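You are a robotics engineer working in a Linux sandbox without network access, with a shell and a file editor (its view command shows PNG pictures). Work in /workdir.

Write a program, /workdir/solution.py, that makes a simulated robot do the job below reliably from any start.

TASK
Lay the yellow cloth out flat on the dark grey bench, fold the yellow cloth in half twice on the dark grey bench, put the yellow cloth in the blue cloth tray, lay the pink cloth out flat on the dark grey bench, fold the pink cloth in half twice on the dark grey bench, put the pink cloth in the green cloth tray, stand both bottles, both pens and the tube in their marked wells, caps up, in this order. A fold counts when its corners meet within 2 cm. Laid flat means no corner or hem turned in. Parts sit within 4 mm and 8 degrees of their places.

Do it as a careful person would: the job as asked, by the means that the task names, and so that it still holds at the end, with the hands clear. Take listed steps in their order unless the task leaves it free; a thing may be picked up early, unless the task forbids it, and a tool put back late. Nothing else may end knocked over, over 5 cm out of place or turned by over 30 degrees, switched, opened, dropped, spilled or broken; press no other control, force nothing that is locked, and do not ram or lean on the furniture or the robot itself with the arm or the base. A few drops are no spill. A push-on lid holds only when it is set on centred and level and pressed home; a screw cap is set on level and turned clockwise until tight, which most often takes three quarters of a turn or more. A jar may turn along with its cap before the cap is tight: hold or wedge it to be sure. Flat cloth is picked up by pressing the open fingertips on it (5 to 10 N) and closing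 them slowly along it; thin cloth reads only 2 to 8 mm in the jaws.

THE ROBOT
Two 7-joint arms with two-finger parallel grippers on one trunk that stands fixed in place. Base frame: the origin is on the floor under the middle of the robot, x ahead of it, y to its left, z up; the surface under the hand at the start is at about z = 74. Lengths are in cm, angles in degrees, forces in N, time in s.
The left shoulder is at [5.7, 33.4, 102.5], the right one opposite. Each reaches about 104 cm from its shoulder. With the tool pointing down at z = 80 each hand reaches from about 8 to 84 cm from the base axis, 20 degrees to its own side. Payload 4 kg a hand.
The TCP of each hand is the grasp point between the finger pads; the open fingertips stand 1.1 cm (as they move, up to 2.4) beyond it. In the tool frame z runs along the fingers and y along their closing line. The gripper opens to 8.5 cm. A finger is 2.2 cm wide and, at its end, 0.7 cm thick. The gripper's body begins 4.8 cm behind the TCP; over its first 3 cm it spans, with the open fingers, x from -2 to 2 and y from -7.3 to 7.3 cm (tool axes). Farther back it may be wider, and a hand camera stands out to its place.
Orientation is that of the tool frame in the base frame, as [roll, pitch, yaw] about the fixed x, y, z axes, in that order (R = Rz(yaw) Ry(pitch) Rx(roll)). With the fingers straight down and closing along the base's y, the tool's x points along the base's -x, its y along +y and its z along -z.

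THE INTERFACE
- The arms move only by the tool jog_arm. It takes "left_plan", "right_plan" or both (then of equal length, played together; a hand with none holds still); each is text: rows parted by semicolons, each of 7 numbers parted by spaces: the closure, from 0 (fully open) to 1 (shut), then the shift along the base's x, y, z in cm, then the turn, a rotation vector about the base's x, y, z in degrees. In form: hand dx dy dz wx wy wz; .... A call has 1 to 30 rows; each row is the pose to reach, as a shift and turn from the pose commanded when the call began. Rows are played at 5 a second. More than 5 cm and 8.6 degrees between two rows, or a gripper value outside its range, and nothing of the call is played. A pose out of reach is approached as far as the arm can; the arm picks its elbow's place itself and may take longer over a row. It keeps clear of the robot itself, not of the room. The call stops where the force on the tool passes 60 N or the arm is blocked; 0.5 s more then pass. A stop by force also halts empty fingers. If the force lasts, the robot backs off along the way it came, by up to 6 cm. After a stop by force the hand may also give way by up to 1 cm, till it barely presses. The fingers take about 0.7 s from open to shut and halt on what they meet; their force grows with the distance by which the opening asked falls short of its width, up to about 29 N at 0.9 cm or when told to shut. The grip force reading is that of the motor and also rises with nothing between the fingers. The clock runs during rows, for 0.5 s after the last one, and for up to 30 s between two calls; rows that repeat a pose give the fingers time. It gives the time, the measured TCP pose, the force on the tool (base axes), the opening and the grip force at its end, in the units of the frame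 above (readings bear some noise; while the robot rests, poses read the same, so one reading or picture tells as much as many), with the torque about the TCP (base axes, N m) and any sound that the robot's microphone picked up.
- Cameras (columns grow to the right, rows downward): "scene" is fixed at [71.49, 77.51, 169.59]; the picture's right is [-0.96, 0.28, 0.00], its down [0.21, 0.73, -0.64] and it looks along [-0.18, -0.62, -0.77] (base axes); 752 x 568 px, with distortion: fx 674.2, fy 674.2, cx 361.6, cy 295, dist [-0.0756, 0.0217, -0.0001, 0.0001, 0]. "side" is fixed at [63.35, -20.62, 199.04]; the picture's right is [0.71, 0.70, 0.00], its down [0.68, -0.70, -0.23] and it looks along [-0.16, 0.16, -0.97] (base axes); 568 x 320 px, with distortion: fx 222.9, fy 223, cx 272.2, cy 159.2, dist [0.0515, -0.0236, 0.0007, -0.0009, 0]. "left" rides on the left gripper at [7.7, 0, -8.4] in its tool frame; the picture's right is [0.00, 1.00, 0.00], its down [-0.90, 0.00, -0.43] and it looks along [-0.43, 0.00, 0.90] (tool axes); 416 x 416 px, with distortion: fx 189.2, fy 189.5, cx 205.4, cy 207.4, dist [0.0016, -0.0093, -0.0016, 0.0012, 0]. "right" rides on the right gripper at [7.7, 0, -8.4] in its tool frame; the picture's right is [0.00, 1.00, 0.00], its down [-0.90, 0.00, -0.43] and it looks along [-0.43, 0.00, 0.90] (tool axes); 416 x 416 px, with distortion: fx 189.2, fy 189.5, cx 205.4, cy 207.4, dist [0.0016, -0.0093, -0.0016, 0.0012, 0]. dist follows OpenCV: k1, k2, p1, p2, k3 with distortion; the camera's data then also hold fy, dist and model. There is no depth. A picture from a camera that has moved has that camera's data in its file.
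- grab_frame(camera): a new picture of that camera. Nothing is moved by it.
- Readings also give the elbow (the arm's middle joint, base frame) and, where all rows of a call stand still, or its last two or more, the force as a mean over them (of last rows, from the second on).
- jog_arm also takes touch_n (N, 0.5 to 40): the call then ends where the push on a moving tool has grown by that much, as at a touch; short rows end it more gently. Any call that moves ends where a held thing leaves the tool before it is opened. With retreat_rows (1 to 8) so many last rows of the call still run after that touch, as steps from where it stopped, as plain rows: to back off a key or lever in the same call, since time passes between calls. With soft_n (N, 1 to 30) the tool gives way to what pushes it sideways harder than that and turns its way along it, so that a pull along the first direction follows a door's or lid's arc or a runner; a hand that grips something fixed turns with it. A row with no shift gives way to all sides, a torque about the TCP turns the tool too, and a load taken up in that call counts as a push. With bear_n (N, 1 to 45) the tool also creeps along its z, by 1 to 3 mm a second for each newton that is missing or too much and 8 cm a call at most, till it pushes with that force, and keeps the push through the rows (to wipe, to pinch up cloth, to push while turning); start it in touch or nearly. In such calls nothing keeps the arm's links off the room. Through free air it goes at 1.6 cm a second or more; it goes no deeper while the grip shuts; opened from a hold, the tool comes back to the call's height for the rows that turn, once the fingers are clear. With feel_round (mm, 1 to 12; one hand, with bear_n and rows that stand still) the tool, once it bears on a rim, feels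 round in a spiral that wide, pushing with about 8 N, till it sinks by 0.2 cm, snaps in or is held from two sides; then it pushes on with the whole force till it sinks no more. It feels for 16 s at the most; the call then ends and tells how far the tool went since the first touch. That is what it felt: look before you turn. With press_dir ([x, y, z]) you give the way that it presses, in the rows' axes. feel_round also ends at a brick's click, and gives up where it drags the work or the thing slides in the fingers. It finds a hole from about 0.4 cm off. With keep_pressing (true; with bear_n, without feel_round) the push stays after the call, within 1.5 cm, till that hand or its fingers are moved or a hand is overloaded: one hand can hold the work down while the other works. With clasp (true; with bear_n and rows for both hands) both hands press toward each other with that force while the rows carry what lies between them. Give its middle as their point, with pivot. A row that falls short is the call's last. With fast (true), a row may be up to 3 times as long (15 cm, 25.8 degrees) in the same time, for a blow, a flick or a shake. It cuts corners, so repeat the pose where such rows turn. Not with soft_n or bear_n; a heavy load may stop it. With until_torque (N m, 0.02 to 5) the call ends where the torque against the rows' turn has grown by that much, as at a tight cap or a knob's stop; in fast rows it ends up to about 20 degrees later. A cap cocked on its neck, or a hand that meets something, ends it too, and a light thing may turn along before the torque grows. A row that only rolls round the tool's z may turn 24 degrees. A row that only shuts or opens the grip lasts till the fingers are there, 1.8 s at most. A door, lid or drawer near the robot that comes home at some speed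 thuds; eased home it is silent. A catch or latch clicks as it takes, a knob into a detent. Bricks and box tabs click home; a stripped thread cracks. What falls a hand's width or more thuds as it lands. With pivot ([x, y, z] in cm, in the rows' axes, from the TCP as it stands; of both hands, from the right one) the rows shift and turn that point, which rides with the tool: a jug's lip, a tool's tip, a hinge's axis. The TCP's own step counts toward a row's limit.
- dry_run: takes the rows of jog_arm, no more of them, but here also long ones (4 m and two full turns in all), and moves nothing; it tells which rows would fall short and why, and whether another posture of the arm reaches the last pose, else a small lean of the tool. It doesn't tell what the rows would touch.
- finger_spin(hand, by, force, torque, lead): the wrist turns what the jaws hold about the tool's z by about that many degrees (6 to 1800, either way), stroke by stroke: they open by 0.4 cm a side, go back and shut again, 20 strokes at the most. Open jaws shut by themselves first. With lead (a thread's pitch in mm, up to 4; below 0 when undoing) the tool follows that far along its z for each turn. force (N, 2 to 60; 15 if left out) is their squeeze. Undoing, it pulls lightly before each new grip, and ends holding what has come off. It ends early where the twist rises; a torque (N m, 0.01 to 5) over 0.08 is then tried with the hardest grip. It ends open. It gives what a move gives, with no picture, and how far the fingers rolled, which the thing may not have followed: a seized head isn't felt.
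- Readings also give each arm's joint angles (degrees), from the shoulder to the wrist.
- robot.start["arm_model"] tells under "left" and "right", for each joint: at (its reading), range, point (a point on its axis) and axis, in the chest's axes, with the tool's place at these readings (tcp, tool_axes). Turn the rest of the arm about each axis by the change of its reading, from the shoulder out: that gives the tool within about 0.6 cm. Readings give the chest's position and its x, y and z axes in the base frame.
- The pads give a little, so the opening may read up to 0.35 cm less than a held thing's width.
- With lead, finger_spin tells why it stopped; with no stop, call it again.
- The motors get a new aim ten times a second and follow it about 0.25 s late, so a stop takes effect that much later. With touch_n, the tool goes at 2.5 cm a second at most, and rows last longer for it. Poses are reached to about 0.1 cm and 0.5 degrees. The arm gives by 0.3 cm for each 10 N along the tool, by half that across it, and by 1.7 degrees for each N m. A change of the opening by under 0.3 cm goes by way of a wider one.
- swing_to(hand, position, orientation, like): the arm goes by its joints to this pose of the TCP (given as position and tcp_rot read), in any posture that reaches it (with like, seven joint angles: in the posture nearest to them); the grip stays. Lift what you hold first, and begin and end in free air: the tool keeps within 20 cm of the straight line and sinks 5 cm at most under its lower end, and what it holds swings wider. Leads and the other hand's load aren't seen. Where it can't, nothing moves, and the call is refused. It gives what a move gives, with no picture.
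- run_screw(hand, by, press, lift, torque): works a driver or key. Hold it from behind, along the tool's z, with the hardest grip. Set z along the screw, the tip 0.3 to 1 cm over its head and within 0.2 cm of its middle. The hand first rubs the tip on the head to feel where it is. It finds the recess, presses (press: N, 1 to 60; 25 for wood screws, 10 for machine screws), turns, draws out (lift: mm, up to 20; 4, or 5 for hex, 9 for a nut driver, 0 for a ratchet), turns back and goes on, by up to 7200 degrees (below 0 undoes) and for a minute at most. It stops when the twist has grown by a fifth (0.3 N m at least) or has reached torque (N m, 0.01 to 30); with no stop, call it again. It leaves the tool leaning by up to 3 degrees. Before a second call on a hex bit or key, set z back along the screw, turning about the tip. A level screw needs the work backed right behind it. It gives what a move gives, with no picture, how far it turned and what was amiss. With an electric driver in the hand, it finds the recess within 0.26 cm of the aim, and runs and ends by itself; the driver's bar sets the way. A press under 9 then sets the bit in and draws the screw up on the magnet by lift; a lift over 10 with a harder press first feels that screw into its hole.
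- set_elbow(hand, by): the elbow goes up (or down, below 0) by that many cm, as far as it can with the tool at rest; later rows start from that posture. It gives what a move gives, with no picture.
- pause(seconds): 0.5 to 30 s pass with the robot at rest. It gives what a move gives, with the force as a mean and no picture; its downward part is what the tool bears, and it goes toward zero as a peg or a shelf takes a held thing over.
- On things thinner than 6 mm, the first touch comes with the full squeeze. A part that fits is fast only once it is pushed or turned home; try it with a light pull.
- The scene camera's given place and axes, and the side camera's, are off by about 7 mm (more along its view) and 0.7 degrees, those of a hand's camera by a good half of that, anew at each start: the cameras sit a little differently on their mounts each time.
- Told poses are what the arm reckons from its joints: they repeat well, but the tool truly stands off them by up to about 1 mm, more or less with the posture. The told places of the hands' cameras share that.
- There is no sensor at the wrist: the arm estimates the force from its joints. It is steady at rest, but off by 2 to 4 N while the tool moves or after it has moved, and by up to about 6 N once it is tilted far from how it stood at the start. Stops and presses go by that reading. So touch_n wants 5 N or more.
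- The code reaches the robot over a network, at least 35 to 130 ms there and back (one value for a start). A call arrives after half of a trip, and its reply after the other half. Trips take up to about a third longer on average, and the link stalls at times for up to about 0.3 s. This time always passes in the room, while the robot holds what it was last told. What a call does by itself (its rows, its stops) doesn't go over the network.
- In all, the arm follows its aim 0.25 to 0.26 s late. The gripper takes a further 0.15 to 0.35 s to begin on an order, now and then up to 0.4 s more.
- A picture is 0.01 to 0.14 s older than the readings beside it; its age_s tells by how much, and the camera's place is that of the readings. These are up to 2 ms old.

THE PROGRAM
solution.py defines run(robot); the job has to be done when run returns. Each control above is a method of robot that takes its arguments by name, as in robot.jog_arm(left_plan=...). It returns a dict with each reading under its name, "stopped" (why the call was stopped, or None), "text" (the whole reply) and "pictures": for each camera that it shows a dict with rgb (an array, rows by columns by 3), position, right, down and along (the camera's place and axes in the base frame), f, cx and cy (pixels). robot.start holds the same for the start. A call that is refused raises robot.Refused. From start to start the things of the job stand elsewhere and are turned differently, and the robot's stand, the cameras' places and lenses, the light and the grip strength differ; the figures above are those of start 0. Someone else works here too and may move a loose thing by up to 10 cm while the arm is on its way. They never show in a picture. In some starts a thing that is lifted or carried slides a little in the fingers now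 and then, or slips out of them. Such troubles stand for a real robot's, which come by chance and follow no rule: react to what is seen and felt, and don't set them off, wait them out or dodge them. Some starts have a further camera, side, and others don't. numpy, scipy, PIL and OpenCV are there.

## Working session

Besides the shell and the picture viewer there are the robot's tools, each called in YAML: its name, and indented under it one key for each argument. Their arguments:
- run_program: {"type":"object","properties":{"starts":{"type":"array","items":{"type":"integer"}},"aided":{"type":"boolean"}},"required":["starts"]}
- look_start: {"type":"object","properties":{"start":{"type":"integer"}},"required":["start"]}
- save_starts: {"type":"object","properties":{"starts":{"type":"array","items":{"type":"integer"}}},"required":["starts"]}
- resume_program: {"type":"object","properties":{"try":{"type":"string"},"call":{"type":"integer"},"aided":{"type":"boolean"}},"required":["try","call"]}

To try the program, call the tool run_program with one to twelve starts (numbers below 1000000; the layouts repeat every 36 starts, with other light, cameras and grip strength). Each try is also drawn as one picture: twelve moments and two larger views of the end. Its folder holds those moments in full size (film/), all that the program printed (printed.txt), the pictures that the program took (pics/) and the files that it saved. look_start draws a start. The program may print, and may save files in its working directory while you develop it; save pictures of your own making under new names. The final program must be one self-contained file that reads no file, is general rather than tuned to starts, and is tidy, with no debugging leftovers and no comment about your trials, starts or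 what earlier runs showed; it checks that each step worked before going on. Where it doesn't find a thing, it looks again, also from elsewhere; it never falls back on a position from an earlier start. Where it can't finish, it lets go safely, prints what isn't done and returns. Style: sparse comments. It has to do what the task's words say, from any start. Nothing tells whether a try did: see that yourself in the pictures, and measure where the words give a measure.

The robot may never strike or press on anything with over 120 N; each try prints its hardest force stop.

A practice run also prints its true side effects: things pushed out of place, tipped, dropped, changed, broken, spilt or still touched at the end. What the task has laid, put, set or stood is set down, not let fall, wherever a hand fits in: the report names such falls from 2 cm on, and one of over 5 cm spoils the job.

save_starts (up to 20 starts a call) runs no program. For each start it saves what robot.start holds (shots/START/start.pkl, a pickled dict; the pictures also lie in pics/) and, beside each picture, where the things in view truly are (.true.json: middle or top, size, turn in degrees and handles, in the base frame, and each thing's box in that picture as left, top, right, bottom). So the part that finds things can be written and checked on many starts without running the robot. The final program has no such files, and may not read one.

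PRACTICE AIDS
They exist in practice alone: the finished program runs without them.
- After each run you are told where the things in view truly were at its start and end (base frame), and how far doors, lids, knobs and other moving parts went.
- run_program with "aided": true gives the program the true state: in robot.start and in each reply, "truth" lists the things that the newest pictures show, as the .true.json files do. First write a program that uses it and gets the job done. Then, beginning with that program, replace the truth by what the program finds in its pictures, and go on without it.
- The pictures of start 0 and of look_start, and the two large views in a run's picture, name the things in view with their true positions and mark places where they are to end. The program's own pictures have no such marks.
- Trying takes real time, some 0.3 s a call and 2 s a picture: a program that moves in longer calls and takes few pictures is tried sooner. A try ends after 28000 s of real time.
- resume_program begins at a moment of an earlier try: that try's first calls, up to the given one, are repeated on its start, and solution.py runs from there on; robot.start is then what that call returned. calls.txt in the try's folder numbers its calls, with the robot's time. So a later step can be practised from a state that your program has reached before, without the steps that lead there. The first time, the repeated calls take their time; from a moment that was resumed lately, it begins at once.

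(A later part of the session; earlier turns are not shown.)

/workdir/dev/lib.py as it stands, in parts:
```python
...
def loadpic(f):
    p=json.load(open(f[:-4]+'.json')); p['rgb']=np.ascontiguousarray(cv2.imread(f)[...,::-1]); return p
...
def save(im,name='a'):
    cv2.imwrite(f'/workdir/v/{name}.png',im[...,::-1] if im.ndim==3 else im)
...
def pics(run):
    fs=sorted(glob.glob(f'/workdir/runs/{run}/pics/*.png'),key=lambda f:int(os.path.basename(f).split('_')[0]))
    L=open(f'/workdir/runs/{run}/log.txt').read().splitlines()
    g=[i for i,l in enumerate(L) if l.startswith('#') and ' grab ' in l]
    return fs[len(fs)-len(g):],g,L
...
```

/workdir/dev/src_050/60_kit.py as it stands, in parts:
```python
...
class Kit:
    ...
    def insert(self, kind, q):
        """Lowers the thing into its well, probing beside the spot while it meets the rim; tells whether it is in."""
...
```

```bash
cd /workdir; python3 dev/r2.py 053 2>&1 | cut -c1-420
```

```text
runs/053_start0 216 PARK@24 185 PARK@38 
  DONE the @38 t=93
    223 >pp+ 368 >pf- 507! 516 >pf+ 699 >ffW- 760F c2:-0.4 c3:1.1^ c1:2.1^ c0:0.5 @108EAR caught 761F c2:-0.3 c3:1.1^ c1:0.9^ c0:0.4 @129EAR caught 767F c2:-0.3 c3:0.3^ c1:0.9^ c0:0.3 >ffW+ 758F c2:-0.2 c3:0.4^ c1:0.6^ c0:0.0 
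   @176 FOLD1/0 lean28 383(h0.2,0.4) 
   @192 FOLD2/1 lean28 195(q3.5) END@220
runs/053_start13 201 PARK@12 151 PARK@23 
  DONE the @23 t=64
    222 >pp+ 240 >pf- 563 >ffW+ 750F c1:0.3 c2:0.3 c0:0.5 c3:0.4 
   @86 FOLD1/0 lean28 377(h0.4,0.8) 
   @102 FOLD2/1 SHORT@103 lean28 194(q2.8) NOSE@128 187(q1.3) STOWED@142 
  DONE yellow @142 t=320
    151 >fetch 193 >fp- 325 >ff- 489 >ff+ 606 >ffW- 740 >ffW+ 720 >ffW- 728 >ffW- 685 >ff+ 711 >ffW- 619 >ffW+X 639 >ff- 744 >ffW- 747 >ffW- 740 >ffW+ 654 >ffW+ 653 >pp- 691 >ff+X 655 >ffW- 752F c2:0.2 c1:0.1 c3:2.0 c0:0.5 @444EAR caught 748F c2:0.2 c1:-0.0 c3:2.2 c0:0.5 @465EAR missed >ff END@480
runs/053_start17 210 PARK@24 155 PARK@35 
  DONE the @35 t=76
    225 >pf- 415 >ffW+ 740F SHORT@73 SHORT@74 c3:0.4 c2:0.2 c0:0.1 c1:-0.0 
   @84 FOLD1/0 lean28 376(h0.8,0.4) 
   @100 FOLD2/0 lean21 189(q1.3) NOSE@123 183(q0.9) STOWED@137 
  DONE yellow @137 t=289
    160 >fetch 247 >pp- 344 >pf+ 373 >pp- 347 >pp+ 536 >ffW- 737F c1:-0.1 c0:0.0 c2:-0.0 c3:0.4 
   @251 FOLD1/0 lean28 381(h1.3,1.1) 
   @267 FOLD2/1 SHORT@268 lean28 SHORT@283 SHORT@284 SHORT@285 SHORT@286 SHORT@287 SHORT@288 203!(q6.4) 204(q6.4) 199 >fp+ 548 >ffW- 745F c2:-0.1 c3:0.6 c1:0.1 c0:0.4 
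   @358 FOLD1/0 lean28 380(h1.1,0.5) 
   @374 FOLD2/0 lean28 SHORT@387 SHORT@388 SHORT@389 SHORT@390 SHORT@391 SHORT@392 198!(q3.6) 204(q3.6) 188 >fp+ 182 >fp- 235 >pp+ 522 >ffW- 697 >ff+ 742F c1:-0.0 c2:0.4 c0:0.1 c3:0.7 
   @505 FOLD1/0 END@511
runs/053_start2  END@65
runs/053_start21 180 PARK@36 154 PARK@47 
  DONE the @47 t=98
    215 >pp- 235 >pf+ 311 >pp- 498! 503 >ff- 615 >ff+ 716 >ffW- 732F c2:-0.2 c3:1.1^ c1:1.9^ c0:0.0 @163EAR caught 730 >ffW- 728 >ffW- 723 >ffW- 702 >ffW+ 734F c1:0.9^ c2:0.0 c0:0.1 c3:0.9^ @250EAR caught 738F c1:1.0^ c2:0.0 c0:0.1 c3:0.2^ >ffW+X 650 >ffW- 745F c1:0.1 c0:-0.0 c2:0.2 c3:0.1 
   @306 FOLD1/0 lean28 374(h0.7,0.3) 
   @322 FOLD2/0 SHORT@323 SHORT@324 lean28 178!(q6.7) 218(q6.7) 189 >fp+ 408 >ff- 730 >ffW- 651 >ffW- 730F c1:0.0 c0:0.1 c2:0.2^ c3:0.8 
   @441 FOLD1/0 lean28 370(h3.9,1.7) 215 >pp END@485
runs/053_start24 208 PARK@36 135 PARK@47 
  DONE the @47 t=91
    228 >pp- 302 >fp+ 702 >ffW- 754F c0:-0.1 c1:0.8^ c3:0.1 c2:0.0 
   @106 FOLD1/0 lean28 376(h0.6,0.8) 238 >pp- 358 >ff- 323(h7.7,7.2) >pf+ 262 >pp- 492 >pf+ 669 >ffW- 750F c0:0.1 c1:0.3^ c3:1.4 c2:-0.1 @256EAR missed >ffW+X 661 >ffW- 746F c0:-0.1 c3:1.2^ c1:0.1 c2:0.2 @301EAR caught 746F c0:0.1 c3:0.2^ c1:0.1 c2:0.3 
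   @322 FOLD1/0 lean28 380(h0.3,0.6) 
   @338 FOLD2/0 SHORT@339 lean28 SHORT@353 SHORT@354 SHORT@355 192(q1.4) NOSE@367 182(q0.9) STOWED@381 
  DONE yellow @381 t=839
    138 >fetch 218 >pp+ 207 >pf- 247 >pf+ 229 >pp- 254 >pf+ 439 >ff- END@490
runs/053_start28 198 PARK@24 151 PARK@35 
  DONE the @35 t=81
    187 >pp 284 >fp- 565 >ff+ 629 >ffW- 738F c1:0.3^ c2:0.1 c0:-0.1 c3:0.1^ 
   @111 FOLD1/0 lean28 376(h0.2,0.2) 
   @128 FOLD2/1 lean28 191(q1.0) NOSE@154 182(q0.6) STOWED@169 
  DONE yellow @169 t=400
    153 >fetch 206 >fp- 290 >pf+ 561 >ffW- 752F CROWDED@235 753F c0:-0.0 c1:0.2 c3:1.2^ c2:-0.1 @265EAR missed >ffW-X 661 >ffW+ 756F c3:-0.2 c2:0.3 c0:-0.1 c1:-0.0 
   @310 FOLD1/0 lean28 380(h0.4,0.1) 
   @326 FOLD2/0 lean28 211(q5.9) 311 >fp+ 343 >fp- 620 >ff+ 719 >ffW- 737F c1:-0.1 c0:-0.2 c2:0.1 c3:0.9 @449EAR missed >ffW- END@471
runs/053_start3 212 PARK@36 133 PARK@50 
  DONE the @50 t=118
    212 >pp+ 280 >fp 531 >fp+ 567 >fp- 612 >ffW- 744 >ffW+ 763F c0:0.0 c1:0.1 c3:0.3^ c2:0.2^ 
   @157 FOLD1/0 lean28 384(h0.5,0.3) 
   @173 FOLD2/0 SHORT@174 SHORT@175 lean28 206(q5.6) 196 >fp+ 213 >fp- 325 >pp+ 370 >pf- 405 >ffW- 745F c1:0.2^ c2:0.1 c0:-0.3 c3:0.3 
   @316 FOLD1/0 lean28 379(h0.6,0.5) 276 >ff- 294 >pf+ 330 >fp- 498 >fp+ 657 >ffW- 703 >ffW+ 722 >ffW- END@457
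runs/053_start35 195 PARK@25 153 PARK@36 
  DONE the @36 t=91
    229 >pp+ 550 >ffW- 750F c0:0.4 c1:0.3^ c3:0.4 c2:0.2^ 
   @77 FOLD1/0 lean28 380(h0.4,0.2) 
   @93 FOLD2/1 lean28 SHORT@110 194(q1.9) NOSE@122 182(q1.3) STOWED@136 
  DONE yellow @136 t=326
    154 >fetch 310 >pp+ 375 >ff- 742F c1:0.4 c0:-0.1 c2:0.3 c3:-0.3 
   @187 FOLD1/0 lean28 379(h0.4,0.6) 
   @204 FOLD2/0 lean28 212 243 >pp+ 334(h6.8,1.5) >fp- 657 >ffW+ 751F c1:0.0 c0:0.4 c2:0.0 c3:1.2 @288EAR missed >ffW+X 664 >ffW- 753F c2:-0.2 c3:1.3^ c1:0.3^ c0:0.2 @333EAR caught 757F c2:-0.2 c3:0.6^ c1:0.2^ c0:0.1 
   @354 FOLD1/0 lean28 382(h0.3,0.6) 
   @370 FOLD2/1 lean28 196(q1.3) NOSE@395 178(q0.6) STOWED@409 
  DONE pink @409 t=928
    
  DONE alcohol @427 t=961
    
  DONE cleaner @443 t=984
    
  DONE flux @459 t=1011
    
  DONE oil @475 t=1037
    END@510
runs/053_start4 193 PARK@12 183 PARK@23 
  DONE the @23 t=61
    207 >pp+ 323 >fp- 568 >ff+ 693 >ffW- 741F c2:0.2 c3:0.1 c1:0.6^ c0:-0.1 
   @98 FOLD1/0 lean28 371(h0.2,0.6) 
   @114 FOLD2/1 SHORT@123 lean28 SHORT@130 SHORT@131 189(q1.2) NOSE@144 175(q0.9) STOWED@158 
  DONE yellow @158 t=387
    188 >fetch 263 >ff+ 321 >pf- 624 >ffW+ 656 >ffW- 742F c2:0.0^ c3:0.3 c1:-0.0 c0:0.2 
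   @245 FOLD1/0 lean28 374(h0.3,0.1) 
   @261 FOLD2/0 SHORT@262 lean28 SHORT@276 SHORT@277 188(q1.2) NOSE@288 172(q0.5) STOWED@302 
  DONE pink @302 t=708
    
  DONE alcohol @320 t=742
    
  DONE cleaner @336 t=767
    
  DONE flux @354 t=798
    
  DONE oil @370 t=826
    
  DONE swab @392 t=861
    END@394
runs/053_start7 205 PARK@24 219 PARK@35 
  DONE the @35 t=79
    196 >pp- 201 >pp+ 386 >fp- 582 >ff+ 709 >ffW- 738F c0:-0.1 c1:0.4^ c3:2.0^ c2:0.3 @128EAR missed >ffW+X 632 >ffW- 744F c0:-0.1 c3:-0.1 c1:0.1 c2:0.0 
   @174 FOLD1/0 lean28 374(h0.5,0.2) 
   @190 FOLD2/1 lean28 SHORT@206 SHORT@207 194(q1.5) NOSE@220 180(q0.8) STOWED@235 
  DONE yellow @235 t=530
    229 >fp+ SHORT@248 SHORT@249 SHORT@252 299 >fp- 469 >ff+ 740F c0:0.1 c3:0.5 c1:0.1 c2:0.2 
   @296 FOLD1/0 lean28 372(h0.4,0.3) 
   @312 FOLD2/0 lean28 SHORT@326 SHORT@327 197(q1.1) NOSE@340 174(q0.5) STOWED@354 
  DONE pink @354 t=818
    
  DONE alcohol @372 t=853
    
  DONE cleaner @390 t=880
    
  DONE flux @406 t=911
    
  DONE oil @425 t=940
    END@636
runs/053_start9  END@53
```

```bash
cd /workdir; sed -n '/^zone/,$p' runs/053_start9/log.txt | cut -c1-230 | head -75
```

```text
zone [49.3, -7.1] 28.3
block [66.5, 34.9, 72.0] 0.78
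find alcohol bottle [30.42, 30.87, 78.7] [0.0, 0.0, 1.0] 0.74 [0.8, 0.56, 0.86]
find cleaner bottle [53.04, 31.82, 78.75] [0.0, 0.0, 1.0] 0.65 [0.22, 0.92, 0.81]
find flux pen [54.36, 17.14, 74.8] [0.24, -0.97, 0.0] 0.5 [0.76, 0.27, 0.49]
find oil pen [37.15, 22.32, 74.8] [-0.06, -1.0, 0.0] 0.65 [0.91, 0.49, 0.56]
find swab tube [37.45, 2.22, 78.1] [0.0, 0.0, 1.0] 0.73 [0.51, 0.86, 0.81]
ASIDE swab tube [37.45, 2.22, 74.0] [44.42, 16.1, 74.0]
GRIP swab tube [5.7, 150.0, 0.0, 150.0, 0.0] tried 0
#11 jog_ 4s t=24.6 l 37.4 2.2 87.6 y150 l0,0 F0,1,-3 w5.07/0   
#12 grab 1s t=24.6 left  
LOOK swab tube [37.04, 2.86, 78.1] [0.0, 0.0, 1.0] 0.81 [0.91, 0.72, 0.8] TRUE [[37.5, 2.4, 78.1], -60.0, 0]
#13 jog_ 2s t=26.7 l 37.0 2.8 80.7 y150 l0,0 F0,2,-2 w5.03/0   
#14 jog_ 4s t=29.3 l 37.1 2.9 80.7 y150 l-0,-0 F-1,1,-2 w2.55/32   
#15 jog_ 3s t=31.1 l 37.0 2.9 92.0 y150 l0,-0 F0,2,-1 w2.55/32   
#16 jog_ 5s t=33.3 l 44.4 16.1 84.2 y150 l0,-0 F1,2,-2 w2.55/32   
#17 jog_ 5s t=35.9 l 44.4 16.0 80.7 y150 l-0,0 F-0,1,2 w2.55/32  {'touch_n': 7} 
#18 jog_ 2s t=37.5 l 44.4 16.0 80.6 y150 l-0,0 F-1,0,-2 w3.85/0   
#19 jog_ 2s t=38.7 l 44.4 16.1 87.0 y150 l0,0 F-1,0,-2 w3.85/0   
#20 jog_ 3s t=40.5 l 33.7 19.9 95.9 y150 l-0,0 F0,2,-1 w8.47/0   
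#21 grab 1s t=40.5 left  
find swab tube [45.02, 15.95, 78.1] [0.0, 0.0, 1.0] 0.09 [-0.61, 0.97, 0.87]
#22 jog_ 2s t=42.2 l 37.8 20.0 104.0 y150 l-0,-0 F2,2,-2 w8.47/0   
#23 grab 1s t=42.2 left  
find swab tube [45.01, 15.92, 78.1] [0.0, 0.0, 1.0] 0.47 [-0.23, 0.95, 0.74]
GRIP swab tube [5.7, 150.0, 0.0, 150.0, 0.0] tried 0
#25 jog_ 2s t=44.8 l 45.0 15.8 87.8 y150 l0,0 F2,3,-3 w4.96/0   
#26 grab 2s t=44.8 left  
LOOK swab tube [44.44, 16.2, 78.1] [0.0, 0.0, 1.0] 0.89 [0.91, 0.95, 0.8] TRUE [[44.9, 15.7, 78.1], -60.0, 0]
#27 jog_ 2s t=47.0 l 44.4 16.2 80.6 y150 l0,-0 F1,2,0 w4.96/0   
#28 jog_ 2s t=49.2 l 44.5 16.3 80.8 y150 l-0,-0 F2,2,-1 w2.55/33   
#29 jog_ 2s t=50.8 l 44.4 16.2 92.0 y150 l0,-0 F1,3,-2 w2.55/32   
#30 jog_ 3s t=52.4 l 44.5 16.1 84.2 y150 l0,0 F2,0,-3 w2.55/32   
#31 jog_ 4s t=54.8 l 44.4 16.1 80.8 y150 l0,-0 F1,4,2 w2.55/33  {'touch_n': 7} 
#32 jog_ 2s t=56.8 l 44.4 16.1 80.8 y150 l0,-0 F2,4,-3 w3.85/0   
#33 jog_ 2s t=58.0 l 44.4 16.1 86.8 y150 l0,-0 F-1,1,-1 w3.85/0   
#34 jog_ 2s t=60.0 l 33.8 20.0 96.0 y150 l-0,-0 F0,2,-1 w8.51/0   
#35 grab 1s t=60.0 left  
find swab tube [45.15, 16.03, 78.1] [0.0, 0.0, 1.0] 0.09 [-0.61, 0.97, 0.86]
#36 jog_ 2s t=61.7 l 37.7 20.0 104.0 y150 l-0,0 F-1,2,-2 w8.51/0   
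#37 grab 1s t=61.7 left  
find swab tube [45.11, 15.92, 78.1] [0.0, 0.0, 1.0] 0.48 [-0.22, 0.95, 0.76]
GRIP swab tube [5.7, 150.0, 0.0, 150.0, 0.0] tried 0
#39 jog_ 2s t=64.3 l 45.1 15.9 87.7 y150 l-0,-0 F-0,0,-3 w5.00/0   
#40 grab 1s t=64.3 left  
LOOK swab tube [44.58, 16.22, 78.1] [0.0, 0.0, 1.0] 0.89 [0.92, 0.95, 0.81] TRUE [[45.0, 15.7, 78.1], -59.0, 0]
#41 jog_ 2s t=66.5 l 44.6 16.2 80.7 y150 l-0,-0 F-2,3,-2 w5.00/0   
#42 jog_ 2s t=68.8 l 44.7 16.2 80.8 y150 l0,-0 F-2,3,-2 w2.55/32   
#43 jog_ 3s t=70.4 l 44.5 16.2 92.0 y150 l0,0 F1,3,-0 w2.55/32   
#44 jog_ 2s t=72.0 l 44.5 16.1 84.1 y150 l0,-0 F2,2,-2 w2.55/33   
#45 jog_ 4s t=74.4 l 44.4 16.1 80.8 y150 l0,0 F0,1,2 w2.55/32  {'touch_n': 7} 
#46 jog_ 3s t=76.0 l 44.4 16.1 80.7 y150 l0,0 F0,-0,-1 w3.85/0   
#47 jog_ 1s t=77.2 l 44.4 16.1 87.0 y150 l0,0 F1,2,-3 w3.85/0   
#48 jog_ 2s t=79.0 l 33.7 20.0 95.9 y150 l-0,-0 F-1,1,-1 w8.47/0   
#49 grab 1s t=79.0 left  
find swab tube [44.95, 16.09, 78.1] [0.0, 0.0, 1.0] 0.07 [-0.63, 0.97, 0.86]
#50 jog_ 2s t=80.7 l 37.8 20.0 104.0 y150 l-0,0 F2,3,-3 w8.47/0   
#51 grab 2s t=80.7 left  
find swab tube [44.85, 15.97, 78.1] [0.0, 0.0, 1.0] 0.46 [-0.24, 0.95, 0.75]
#52 jog_ 1s t=81.8 l 37.8 19.9 104.0 y150 l-0,0 F1,3,-3 w8.47/0 r 44.0 -36.0 106.0 y-235 l-0,-0 F0,-2,2 w8.51/0   
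#53 jog_ 3s t=84.6 l 38.0 36.0 104.0 y150 l-0,-0 F0,1,-2 w8.47/0 r 38.0 -36.0 104.0 y-150 l-0,-0 F-0,-2,0 w8.51/0   
```

```bash
cd /workdir; sed -n '/^DONE the oil/,$p' runs/053_start35/log.txt | cut -c1-250 | head -64
```

```text
DONE the oil pen
#476 jog_ 1s t=1038.2 r 38.0 -36.0 104.0 y-150 l-0,-0 F2,0,-1 w8.49/0   
#477 jog_ 2s t=1039.7 l 48.8 41.9 94.0 y150 l-0,-0 F-2,1,1 w8.52/0   
#478 grab 1s t=1039.7 left  
wells 1 block [55.43, 38.1, 252.49] mount [-0.06, 0.54, 0.11, -0.2, -0.17, -0.59] misses [-0.0, 0.0]
TRUE block [[55.4, 38.0, 75.5], -107.0]
GRIP swab tube [5.7, 105.0, 0.0, 105.0, 0.0] tried 0
#480 jog_ 3s t=1042.5 l 43.9 32.3 87.7 y105 l0,-0 F-2,0,-1 w5.01/0   
#481 grab 1s t=1042.5 left  
LOOK swab tube [44.25, 30.91, 78.1] [0.0, 0.0, 1.0] -0.26 [0.85, -0.96, 0.59] TRUE [[44.1, 28.1, 75.3], 177.0, 90]
find swab tube [44.02, 28.08, 75.3] [-0.06, -1.0, 0.0] 0.65 [0.55, 0.57, 0.82]
dry 10 left hand would fall short: row 10 (row 10: joint 1, 6 at its end (1 is at the shoulder); short by 16.6 cm and 2.0 degrees; another posture of the arm reaches the last po
dry 10 left hand would fall short: row 10 (row 10: joint 1, 6 at its end (1 is at the shoulder); short by 12.4 cm and 0.0 degrees; another posture of the arm reaches the last po
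GRIP swab tube [5.7, 86.62, 38.0, 225.0, -52.0] tried 2
#485 jog_ 3s t=1045.9 l 43.8 24.9 83.9 y87 l2,38 F-1,0,2 w5.01/0   
#486 grab 1s t=1045.9 left  
LOOK swab tube [44.05, 28.41, 75.3] [-0.06, -1.0, 0.0] 0.26 [0.4, -0.44, 0.93] TRUE [[44.1, 28.1, 75.3], 177.0, 90]
find swab tube [44.15, 28.93, 78.1] [0.0, 0.0, 1.0] 0.3 [-0.2, 0.77, 0.33]
GRIP swab tube [5.7, 105.0, 0.0, 105.0, 0.0] tried 0
#488 jog_ 2s t=1049.3 l 44.2 29.0 87.6 y105 l-0,0 F-1,0,-1 w5.01/0   
#489 grab 1s t=1049.3 left  
LOOK swab tube [44.22, 30.68, 78.1] [0.0, 0.0, 1.0] -0.28 [0.67, -0.98, 0.62] TRUE [[44.1, 28.1, 75.3], 177.0, 90]
find swab tube [43.98, 28.19, 75.3] [-0.06, -1.0, 0.0] 0.61 [0.54, 0.44, 0.85]
dry 10 left hand would fall short: row 9, 10 (row 9: joint 1, 6 at its end (1 is at the shoulder); short by 0.1 cm and 3.0 degrees; another posture of the arm reaches the last p
dry 10 left hand would fall short: row 10 (row 10: joint 1, 6 at its end (1 is at the shoulder); short by 13.3 cm and 0.0 degrees; another posture of the arm reaches the last po
GRIP swab tube [5.7, 86.6, 38.0, 225.0, -52.0] tried 2
#493 jog_ 2s t=1052.5 l 43.7 25.0 83.9 y87 l2,38 F-0,1,3 w5.01/0   
#494 grab 1s t=1052.5 left  
LOOK swab tube [44.05, 28.34, 75.3] [-0.06, -1.0, 0.0] 0.27 [0.4, -0.43, 0.93] TRUE [[44.1, 28.1, 75.3], 177.0, 90]
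find swab tube [44.05, 28.33, 75.3] [-0.06, -1.0, 0.0] 0.27 [0.4, -0.43, 0.93]
#495 jog_ 5s t=1057.1 l 37.4 32.0 104.0 y150 l0,0 F-1,-0,2 w8.49/0   
#496 grab 1s t=1057.1 left  
find swab tube [43.96, 28.14, 75.3] [-0.06, -1.0, 0.0] 0.63 [0.48, 0.62, 0.77]
dry 11 left hand would fall short: row 11 (row 11: joint 1, 6 at its end (1 is at the shoulder); short by 16.6 cm and 2.0 degrees; another posture of the arm reaches the last po
dry 11 left hand would fall short: row 11 (row 11: joint 1, 6 at its end (1 is at the shoulder); short by 12.4 cm and 0.0 degrees; another posture of the arm reaches the last po
GRIP swab tube [5.7, 86.61, 38.0, 225.0, -52.0] tried 2
#500 jog_ 5s t=1061.6 l 43.8 25.0 83.8 y87 l2,38 F-3,1,2 w5.04/0   
#501 grab 1s t=1061.6 left  
LOOK swab tube [44.08, 28.44, 75.3] [-0.06, -1.0, 0.0] 0.28 [0.4, -0.42, 0.92] TRUE [[44.1, 28.1, 75.3], 177.0, 90]
find swab tube [44.23, 28.94, 78.1] [0.0, 0.0, 1.0] 0.3 [-0.2, 0.77, 0.32]
#502 jog_ 5s t=1066.1 l 37.2 32.0 104.0 y150 l0,-0 F-2,1,-1 w8.49/0   
#503 grab 1s t=1066.1 left  
find swab tube [43.96, 28.18, 75.3] [-0.06, -1.0, 0.0] 0.62 [0.48, 0.62, 0.76]
dry 11 left hand would fall short: row 11 (row 11: joint 1, 6 at its end (1 is at the shoulder); short by 16.6 cm and 2.0 degrees; another posture of the arm reaches the last po
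dry 11 left hand would fall short: row 11 (row 11: joint 1, 6 at its end (1 is at the shoulder); short by 12.4 cm and 0.0 degrees; another posture of the arm reaches the last po
GRIP swab tube [5.7, 86.68, 38.0, 225.0, -52.0] tried 2
#507 jog_ 4s t=1070.5 l 43.8 25.1 83.8 y87 l2,38 F-3,-0,2 w5.04/0   
#508 grab 1s t=1070.5 left  
LOOK swab tube [44.01, 28.24, 75.3] [-0.06, -1.0, 0.0] 0.26 [0.41, -0.44, 0.93] TRUE [[44.1, 28.1, 75.3], 177.0, 90]
find swab tube [44.13, 28.75, 78.1] [0.0, 0.0, 1.0] 0.3 [-0.2, 0.76, 0.34]
#509 jog_ 1s t=1071.8 l 43.8 25.1 87.0 y87 l2,38 F-1,0,2 w5.04/0 r 38.0 -36.0 104.0 y-150 l-0,-0 F2,-0,-2 w8.49/0   
#510 jog_ 3s t=1074.5 l 38.0 36.0 104.0 y150 l-0,-0 F-2,1,-0 w8.49/0 r 38.0 -36.0 104.0 y-150 l0,0 F0,-2,1 w8.49/0   
```

```bash
cd /workdir; ls runs/053_start35 runs/053_start35/pics | head -30; sed -n 20,24p runs/053_start35/calls.txt | cut -c1-400; grep -n "sound\|thud" runs/053_start*/calls.txt | head; grep -h "60 N\|blocked" runs/053_start{0,28}/log.txt | cut -c1-220
```

```text
runs/053_start35:
calls.txt
film
film.png
log.txt
pics
printed.txt
seen.pkl
solution.py
views.pkl

runs/053_start35/pics:
000_left.json
000_left.png
000_right.json
000_right.png
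000_scene.json
000_scene.png
000_side.json
000_side.png
004_left.json
004_left.png
005_right.json
005_right.png
008_left.json
008_left.png
009_right.json
009_right.png
011_left.json
011_left.png
20 49.9 s jog_arm
21 51.7 s jog_arm
22 51.7 s grab_frame
23 54.4 s jog_arm
24 54.5 s grab_frame
#218 jog_ 3s t=477.1 l 48.7 25.5 79.1 y90 l-0,-37 F0,3,7 w8.48/0 r 38.1 -36.0 103.9 y-150 l0,0 F-1,-0,0 w8.52/0   stopped in row 10 (left hand): the force on the tool passed its limit at 60 N (the readings are from after
```

```bash
cd /workdir; cat > /tmp/m.py <<'EOF'
import sys; sys.path.insert(0,'/workdir/dev')
from lib import *
def bycall(run,calls):
    fs,g,L=pics(run); m={int(L[i].split()[0][1:]):f for i,f in zip(g,fs)}; return [m[c] for c in calls]
ims=[]
for run,calls in (('053_start9',[12,21,23]),('053_start35',[481,486,496])):
    row=[]
    for f in bycall(run,calls):
        p=loadpic(f); row.append(p['rgb'])
    ims.append(np.hstack(row))
save(np.vstack(ims))
EOF
python3 /tmp/m.py
```

```text
(no output)
```

View /workdir/v/a.png

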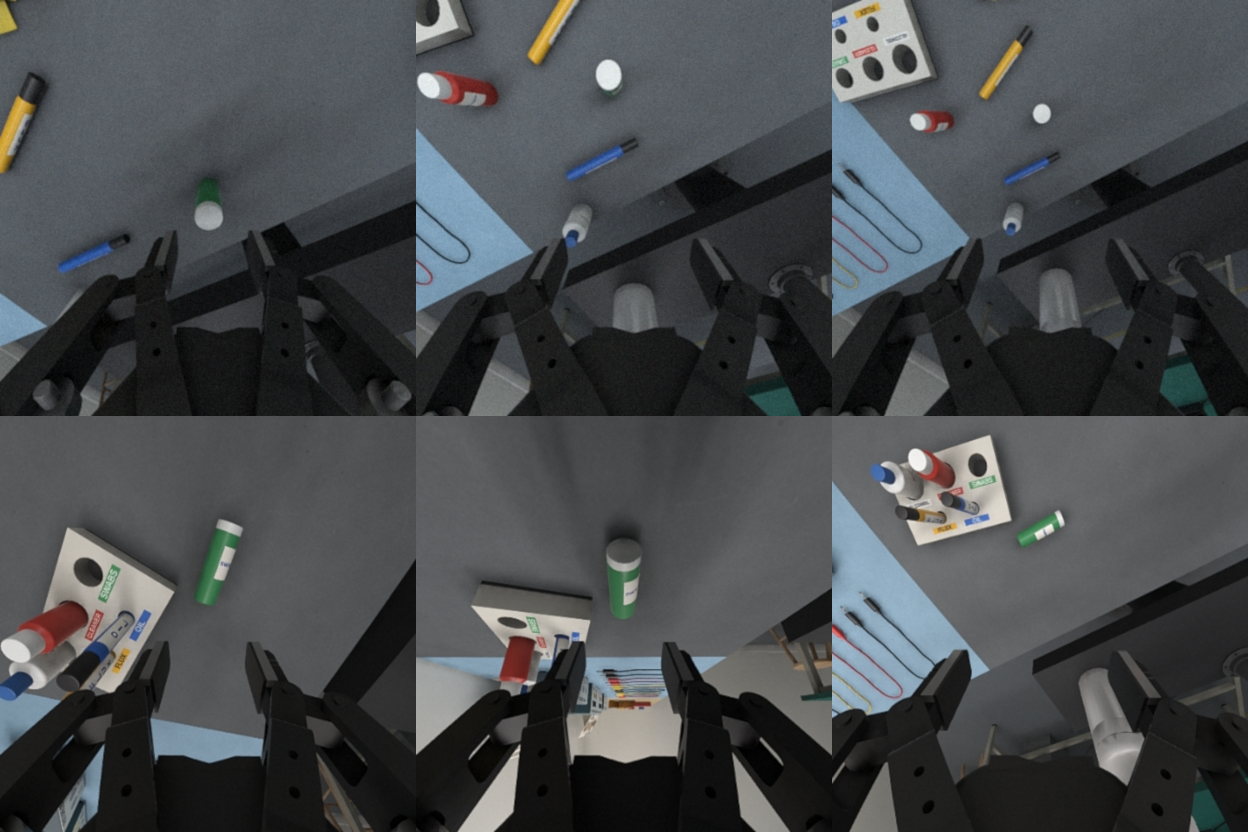

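```bash
cd /workdir; sed -n '/^DONE the oil/,$p' runs/053_start7/log.txt | grep -v "^dry\|grab" | cut -c1-210 | head -60; echo; grep -n "stopped" runs/053_start28/log.txt | grep -v "left the tool" | cut -c1-330 | head -20; for s in 3 28 35 7 13; do grep -B5 "^CLOSEUPS" runs/053_start$s/log.txt | grep "l0,-3[0-9]\|l-0,-3[0-9]" | cut -c1-70; done
```

```text
DONE the oil pen
#426 jog_ 1s t=941.1 r 38.0 -36.0 104.0 y-150 l-0,-0 F1,-1,-1 w8.51/0   
#427 jog_ 1s t=942.9 l 65.6 34.3 94.1 y150 l0,0 F-0,0,-0 w8.51/0   
wells 1 block [72.21, 30.41, 345.25] mount [0.21, 0.32, -0.08, -0.38, -0.24, -0.02] misses [-0.0, 0.0]
TRUE block [[72.2, 30.4, 75.5], -15.0]
GRIP swab tube [6.8, 120.0, -20.0, 135.0, -20.0] tried 0
#430 jog_ 2s t=945.7 l 44.1 20.1 88.7 y120 l10,-18 F-1,-1,-1 w5.02/0   
LOOK swab tube [42.8, 18.56, 78.1] [0.0, 0.0, 1.0] -0.16 [0.84, -0.86, 0.55] TRUE [[40.0, 18.9, 75.3], -96.0, 90]
find swab tube [40.03, 19.15, 75.3] [-0.99, 0.17, 0.0] 0.54 [0.84, 0.0, 0.77]
GRIP swab tube [6.8, -9.66, 0.0, 240.0, -90.0] tried 0
#433 jog_ 5s t=951.2 l 37.3 19.6 83.7 y-10 l0,-0 F-0,0,0 w5.02/0   
LOOK swab tube [40.23, 18.78, 75.3] [-1.0, 0.09, 0.0] 0.56 [0.93, -0.12, 0.87] TRUE [[40.0, 18.9, 75.3], -96.0, 90]
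#435 jog_ 2s t=953.5 l 37.6 19.1 76.7 y-5 l0,0 F-1,-1,-2 w5.02/0   
#436 jog_ 3s t=955.5 l 37.5 19.0 76.7 y-5 l0,0 F-0,-1,-2 w2.57/40   
#437 jog_ 4s t=957.6 l 37.5 19.0 95.5 y-6 l-0,0 F-1,1,-1 w2.57/40   
#438 jog_ 9s t=964.2 l 69.0 27.8 97.5 y187 l35,61 F-0,2,-4 w2.51/39   
#439 jog_ 4s t=967.0 l 77.9 30.3 88.6 y240 l45,77 F2,2,13 w2.51/40   
HOVER swab tube well [78.37, 31.42] expect z 84.6 TRUE [[78.6, 31.5, 86.0], -126.0, 1]
#441 jog_ 3s t=968.6 l 77.8 30.1 88.7 y241 l45,78 F2,4,-1 w2.51/40  {'touch_n': 7} stopped in row 4 (left hand): the force on the tool changed by as much as was asked; the commanded pose now lies on the row's l
INSERT swab tube (0, 0) height 7.39
#442 jog_ 1s t=969.4 l 77.8 30.1 89.0 y240 l45,78 F2,3,-4 w2.51/39   
#443 jog_ 3s t=971.2 l 77.6 30.0 88.7 y240 l45,78 F3,3,-3 w2.51/40  {'touch_n': 7} stopped in row 6 (left hand): the force on the tool changed by as much as was asked; the commanded pose now lies on the row's l
INSERT swab tube (0.3, 0) height 7.36
#444 jog_ 1s t=972.1 l 77.5 30.1 89.1 y240 l45,78 F2,2,-4 w2.51/40   
#445 jog_ 3s t=974.2 l 77.9 30.4 88.7 y240 l45,78 F2,2,-2 w2.51/40  {'touch_n': 7} stopped in row 7 (left hand): the force on the tool changed by as much as was asked; the commanded pose now lies on the row's l
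INSERT swab tube (-0.3, 0) height 7.39
#446 jog_ 1s t=975.1 l 77.9 30.4 89.2 y240 l45,78 F2,2,-5 w2.51/40   
#447 jog_ 3s t=976.9 l 78.0 30.1 88.7 y240 l45,78 F2,2,-3 w2.51/40  {'touch_n': 7} stopped in row 6 (left hand): the force on the tool changed by as much as was asked; the commanded pose now lies on the row's l
INSERT swab tube (0, 0.25) height 7.41
#448 jog_ 1s t=977.7 l 77.9 30.2 89.1 y240 l45,78 F1,2,-4 w2.51/40   
#449 jog_ 3s t=979.8 l 77.6 30.3 88.7 y240 l45,78 F1,3,-2 w2.51/39  {'touch_n': 7} stopped in row 7 (left hand): the force on the tool changed by as much as was asked; the commanded pose now lies on the row's l
INSERT swab tube (0, -0.25) height 7.39
#450 jog_ 1s t=980.6 l 77.5 30.3 89.2 y240 l45,78 F1,3,-3 w2.51/40   
#451 jog_ 3s t=982.7 l 77.4 29.7 88.7 y240 l45,78 F2,2,-3 w2.51/40  {'touch_n': 7} stopped in row 8 (left hand): the force on the tool changed by as much as was asked; the commanded pose now lies on the row's l
INSERT swab tube (0.6, 0) height 7.39
#452 jog_ 1s t=983.5 l 77.4 29.7 89.1 y240 l45,78 F2,2,-4 w2.51/40   
#453 jog_ 4s t=986.0 l 78.0 30.7 88.7 y240 l45,78 F2,1,-3 w2.51/40  {'touch_n': 7} stopped in row 10 (left hand): the force on the tool changed by as much as was asked; the commanded pose now lies on the row's 
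INSERT swab tube (-0.6, 0) height 7.44
#454 jog_ 2s t=986.8 l 78.0 30.8 89.1 y240 l45,78 F3,2,-5 w2.51/40   
#455 jog_ 4s t=989.6 l 77.3 29.4 88.7 y240 l45,78 F2,4,-3 w2.51/39  {'touch_n': 7} stopped in row 11 (left hand): the force on the tool changed by as much as was asked; the commanded pose now lies on the row's 
INSERT swab tube (0.9, 0) height 7.35
#456 jog_ 1s t=990.4 l 77.3 29.4 89.0 y240 l45,78 F2,3,-5 w2.51/40   
#457 jog_ 5s t=993.3 l 78.2 31.0 88.8 y240 l45,78 F2,3,-3 w2.51/40  {'touch_n': 7} stopped in row 12 (left hand): the force on the tool changed by as much as was asked; the commanded pose now lies on the row's 
INSERT swab tube (-0.9, 0) height 7.45
#458 jog_ 1s t=994.1 l 78.1 31.0 89.1 y240 l45,78 F2,2,-5 w2.51/40   
#459 jog_ 10s t=1000.7 l 47.4 22.0 97.6 y54 l11,19 F-0,0,-1 w2.51/40   
#460 jog_ 4s t=1004.6 l 37.6 19.0 80.1 y-5 l-0,0 F-0,0,-2 w2.51/40   
#461 jog_ 5s t=1007.3 l 37.6 19.0 76.7 y-5 l-0,0 F-0,1,-1 w2.51/39  {'touch_n': 7} stopped in row 9 (left hand): the force on the tool changed by as much as was asked; the commanded pose now lies on the row's l
#462 jog_ 2s t=1009.7 l 37.6 19.0 76.7 y-5 l-0,-0 F-1,0,-2 w3.80/0   
#463 jog_ 2s t=1011.2 l 37.5 18.9 90.5 y-5 l-0,-0 F-1,1,-1 w3.80/0   
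#464 jog_ 5s t=1015.3 l 69.6 37.7 94.0 y110 l0,-0 F-1,0,-1 w8.48/0   
wells 1 block [72.24, 30.37, 345.25] mount [0.21, 0.32, -0.08, -0.38, -0.24, -0.02] misses [0.0, -0.0]
TRUE block [[72.2, 30.4, 75.5], -15.0]
GRIP swab tube [5.7, 174.74, -20.0, 60.0, 70.0] tried 0
#467 jog_ 4s t=1019.4 l 37.8 19.0 83.8 y175 l20,-2 F0,1,-1 w5.05/0   
LOOK swab tube [40.07, 19.0, 75.3] [-0.99, 0.1, 0.0] 0.59 [0.82, 0.08, 0.86] TRUE [[40.2, 19.0, 75.3], 89.0, 90]
#469 jog_ 2s t=1021.5 l 37.6 19.2 76.9 y174 l20,-2 F-0,1,-1 w5.05/0   
#470 jog_ 2s t=1024.2 l 37.7 19.2 76.9 y174 l20,-2 F-1,0,-1 w0.00/30   
#471 jog_ 1s t=1026.0 l 37.7 19.2 76.9 y174 l20,-2 F-1,0,-2 w3.80/0   
#472 jog_ 1s t=1027.6 l 37.6 19.3 90.5 y174 l20,-2 F-0,0,-1 w3.80/0   

85:#65 jog_ 7s t=170.7 l 70.2 11.1 105.6 y104 l12,-11 F0,-2,0 w0.28/20 r 70.4 -4.5 106.1 y-257 l13,15 F0,2,-1 w0.20/20  {'touch_n': 5} stopped in row 5 (right hand): the force on the tool changed by as much as was asked; the commanded pose now lies on the row's line, as far along as the tool got
101:#78 jog_ 8s t=207.8 l 24.3 15.1 103.1 y109 l0,-1 F1,-2,-1 w0.56/13 r 24.4 -8.6 103.0 y-97 l1,8 F-0,3,-1 w0.28/20  {'touch_n': 5} stopped in row 5 (left hand): the force on the tool changed by as much as was asked; the commanded pose now lies on the row's line, as far along as the tool got
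120:#94 jog_ 7s t=249.8 l 70.3 15.5 103.3 y86 l10,-3 F1,-3,0 w0.24/20 r 70.4 -9.0 103.0 y-86 l11,5 F-0,2,-2 w0.24/20  {'touch_n': 5} stopped in row 3 (left hand): the force on the tool changed by as much as was asked; the commanded pose now lies on the row's line, as far along as the tool got
196:#148 jog_ 5s t=365.4 l 46.8 29.9 80.6 y95 l-3,-35 F2,-0,-0 w8.53/0 r 38.6 -34.5 104.2 y-152 l-0,0 F-0,-1,-2 w8.53/0   stopped in row 14 (left hand): the force on the tool passed its limit at 67 N (the readings are from after the stop); the commanded pose is now the measured one
254:#195 jog_ 17s t=479.6 l 70.1 17.2 105.5 y239 l12,-4 F2,-3,1 w0.28/20 r 70.3 -10.7 106.0 y-97 l15,7 F-0,4,-3 w0.41/20  {'touch_n': 5} stopped in row 12 (right hand): the force on the tool changed by as much as was asked; the commanded pose now lies on the row's line, as far along as the tool got
275:#213 jog_ 6s t=535.8 l 28.4 13.3 106.0 y31 l-7,-4 F1,-4,1 w0.24/20 r 28.3 -6.9 105.5 y-186 l0,0 F-0,3,-2 w0.24/20  {'touch_n': 5} stopped in row 8 (right hand): the force on the tool changed by as much as was asked; the commanded pose now lies on the row's line, as far along as the tool got
290:#225 jog_ 5s t=576.1 l 70.2 15.5 103.2 y86 l10,-3 F1,-4,0 w0.24/19 r 70.2 -8.9 102.8 y-258 l13,5 F-1,2,-1 w0.24/19  {'touch_n': 5} stopped in row 4 (right hand): the force on the tool changed by as much as was asked; the commanded pose now lies on the row's line, as far along as the tool got
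329:#252 jog_ 4s t=631.5 l 33.5 29.2 76.9 y83 l-0,0 F2,1,1 w3.04/19  {'touch_n': 7} stopped in row 9 (left hand): the force on the tool changed by as much as was asked; the commanded pose now lies on the row's line, as far along as the tool got
367:#282 jog_ 6s t=685.5 l 70.1 15.2 103.1 y90 l9,-3 F1,-2,-0 w0.24/20 r 70.1 -9.1 102.9 y-92 l11,4 F-0,3,-0 w0.24/20  {'touch_n': 5} stopped in row 3 (right hand): the force on the tool changed by as much as was asked; the commanded pose now lies on the row's line, as far along as the tool got
382:#294 jog_ 4s t=715.7 l 24.2 15.2 103.0 y88 l0,-0 F2,-2,0 w0.24/20 r 24.4 -9.0 102.9 y-91 l-0,0 F-0,1,-1 w0.24/19  {'touch_n': 5} stopped in row 2 (left hand): the force on the tool changed by as much as was asked; the commanded pose now lies on the row's line, as far along as the tool got
493:#380 jog_ 6s t=914.5 l 28.3 14.6 105.6 y101 l-0,-0 F1,-3,0 w0.41/20 r 28.3 -8.4 105.5 y-176 l0,0 F-0,4,-0 w0.24/20  {'touch_n': 5} stopped in row 7 (left hand): the force on the tool changed by as much as was asked; the commanded pose now lies on the row's line, as far along as the tool got
519:#403 jog_ 5s t=983.4 l 70.3 11.4 105.5 y89 l13,-6 F-0,-2,-1 w0.24/20 r 70.2 -5.1 105.3 y-248 l13,15 F-0,1,-2 w0.24/20  {'touch_n': 5} stopped in row 4 (left hand): the force on the tool changed by as much as was asked; the commanded pose now lies on the row's line, as far along as the tool got
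535:#416 jog_ 4s t=1021.4 l 24.3 14.0 103.1 y88 l-0,-0 F1,-1,-0 w0.24/20 r 24.3 -7.9 103.1 y-90 l0,9 F1,3,-1 w0.24/20  {'touch_n': 5} stopped in row 3 (right hand): the force on the tool changed by as much as was asked; the commanded pose now lies on the row's line, as far along as the tool got
555:#433 jog_ 4s t=1073.0 l 70.3 14.9 103.1 y91 l9,-3 F3,-3,1 w0.28/20 r 70.3 -8.8 103.0 y-88 l11,4 F-2,1,-2 w0.24/21  {'touch_n': 5} stopped in row 3 (left hand): the force on the tool changed by as much as was asked; the commanded pose now lies on the row's line, as far along as the tool got
#196 jog_ 4s t=489.4 l 51.4 21.6 76.6 y89 l-0,-38 F0,0,-1 w8.51/0 r 38
#343 jog_ 4s t=807.0 l 43.5 31.1 76.7 y90 l0,-38 F3,-0,2 w8.53/0 r 38.
#117 jog_ 5s t=296.1 l 46.9 31.2 78.6 y90 l-0,-36 F4,10,45 w8.64/2 r 3
#222 jog_ 3s t=542.2 l 37.1 31.7 76.7 y90 l0,-38 F1,1,-2 w8.52/0 r 38.
#390 jog_ 3s t=899.9 l 35.9 30.2 76.7 y90 l-0,-38 F0,0,-4 w8.52/0 r 38
#215 jog_ 4s t=497.0 l 40.3 21.2 76.6 y90 l-0,-38 F-0,-1,-1 w8.51/0 r 
```

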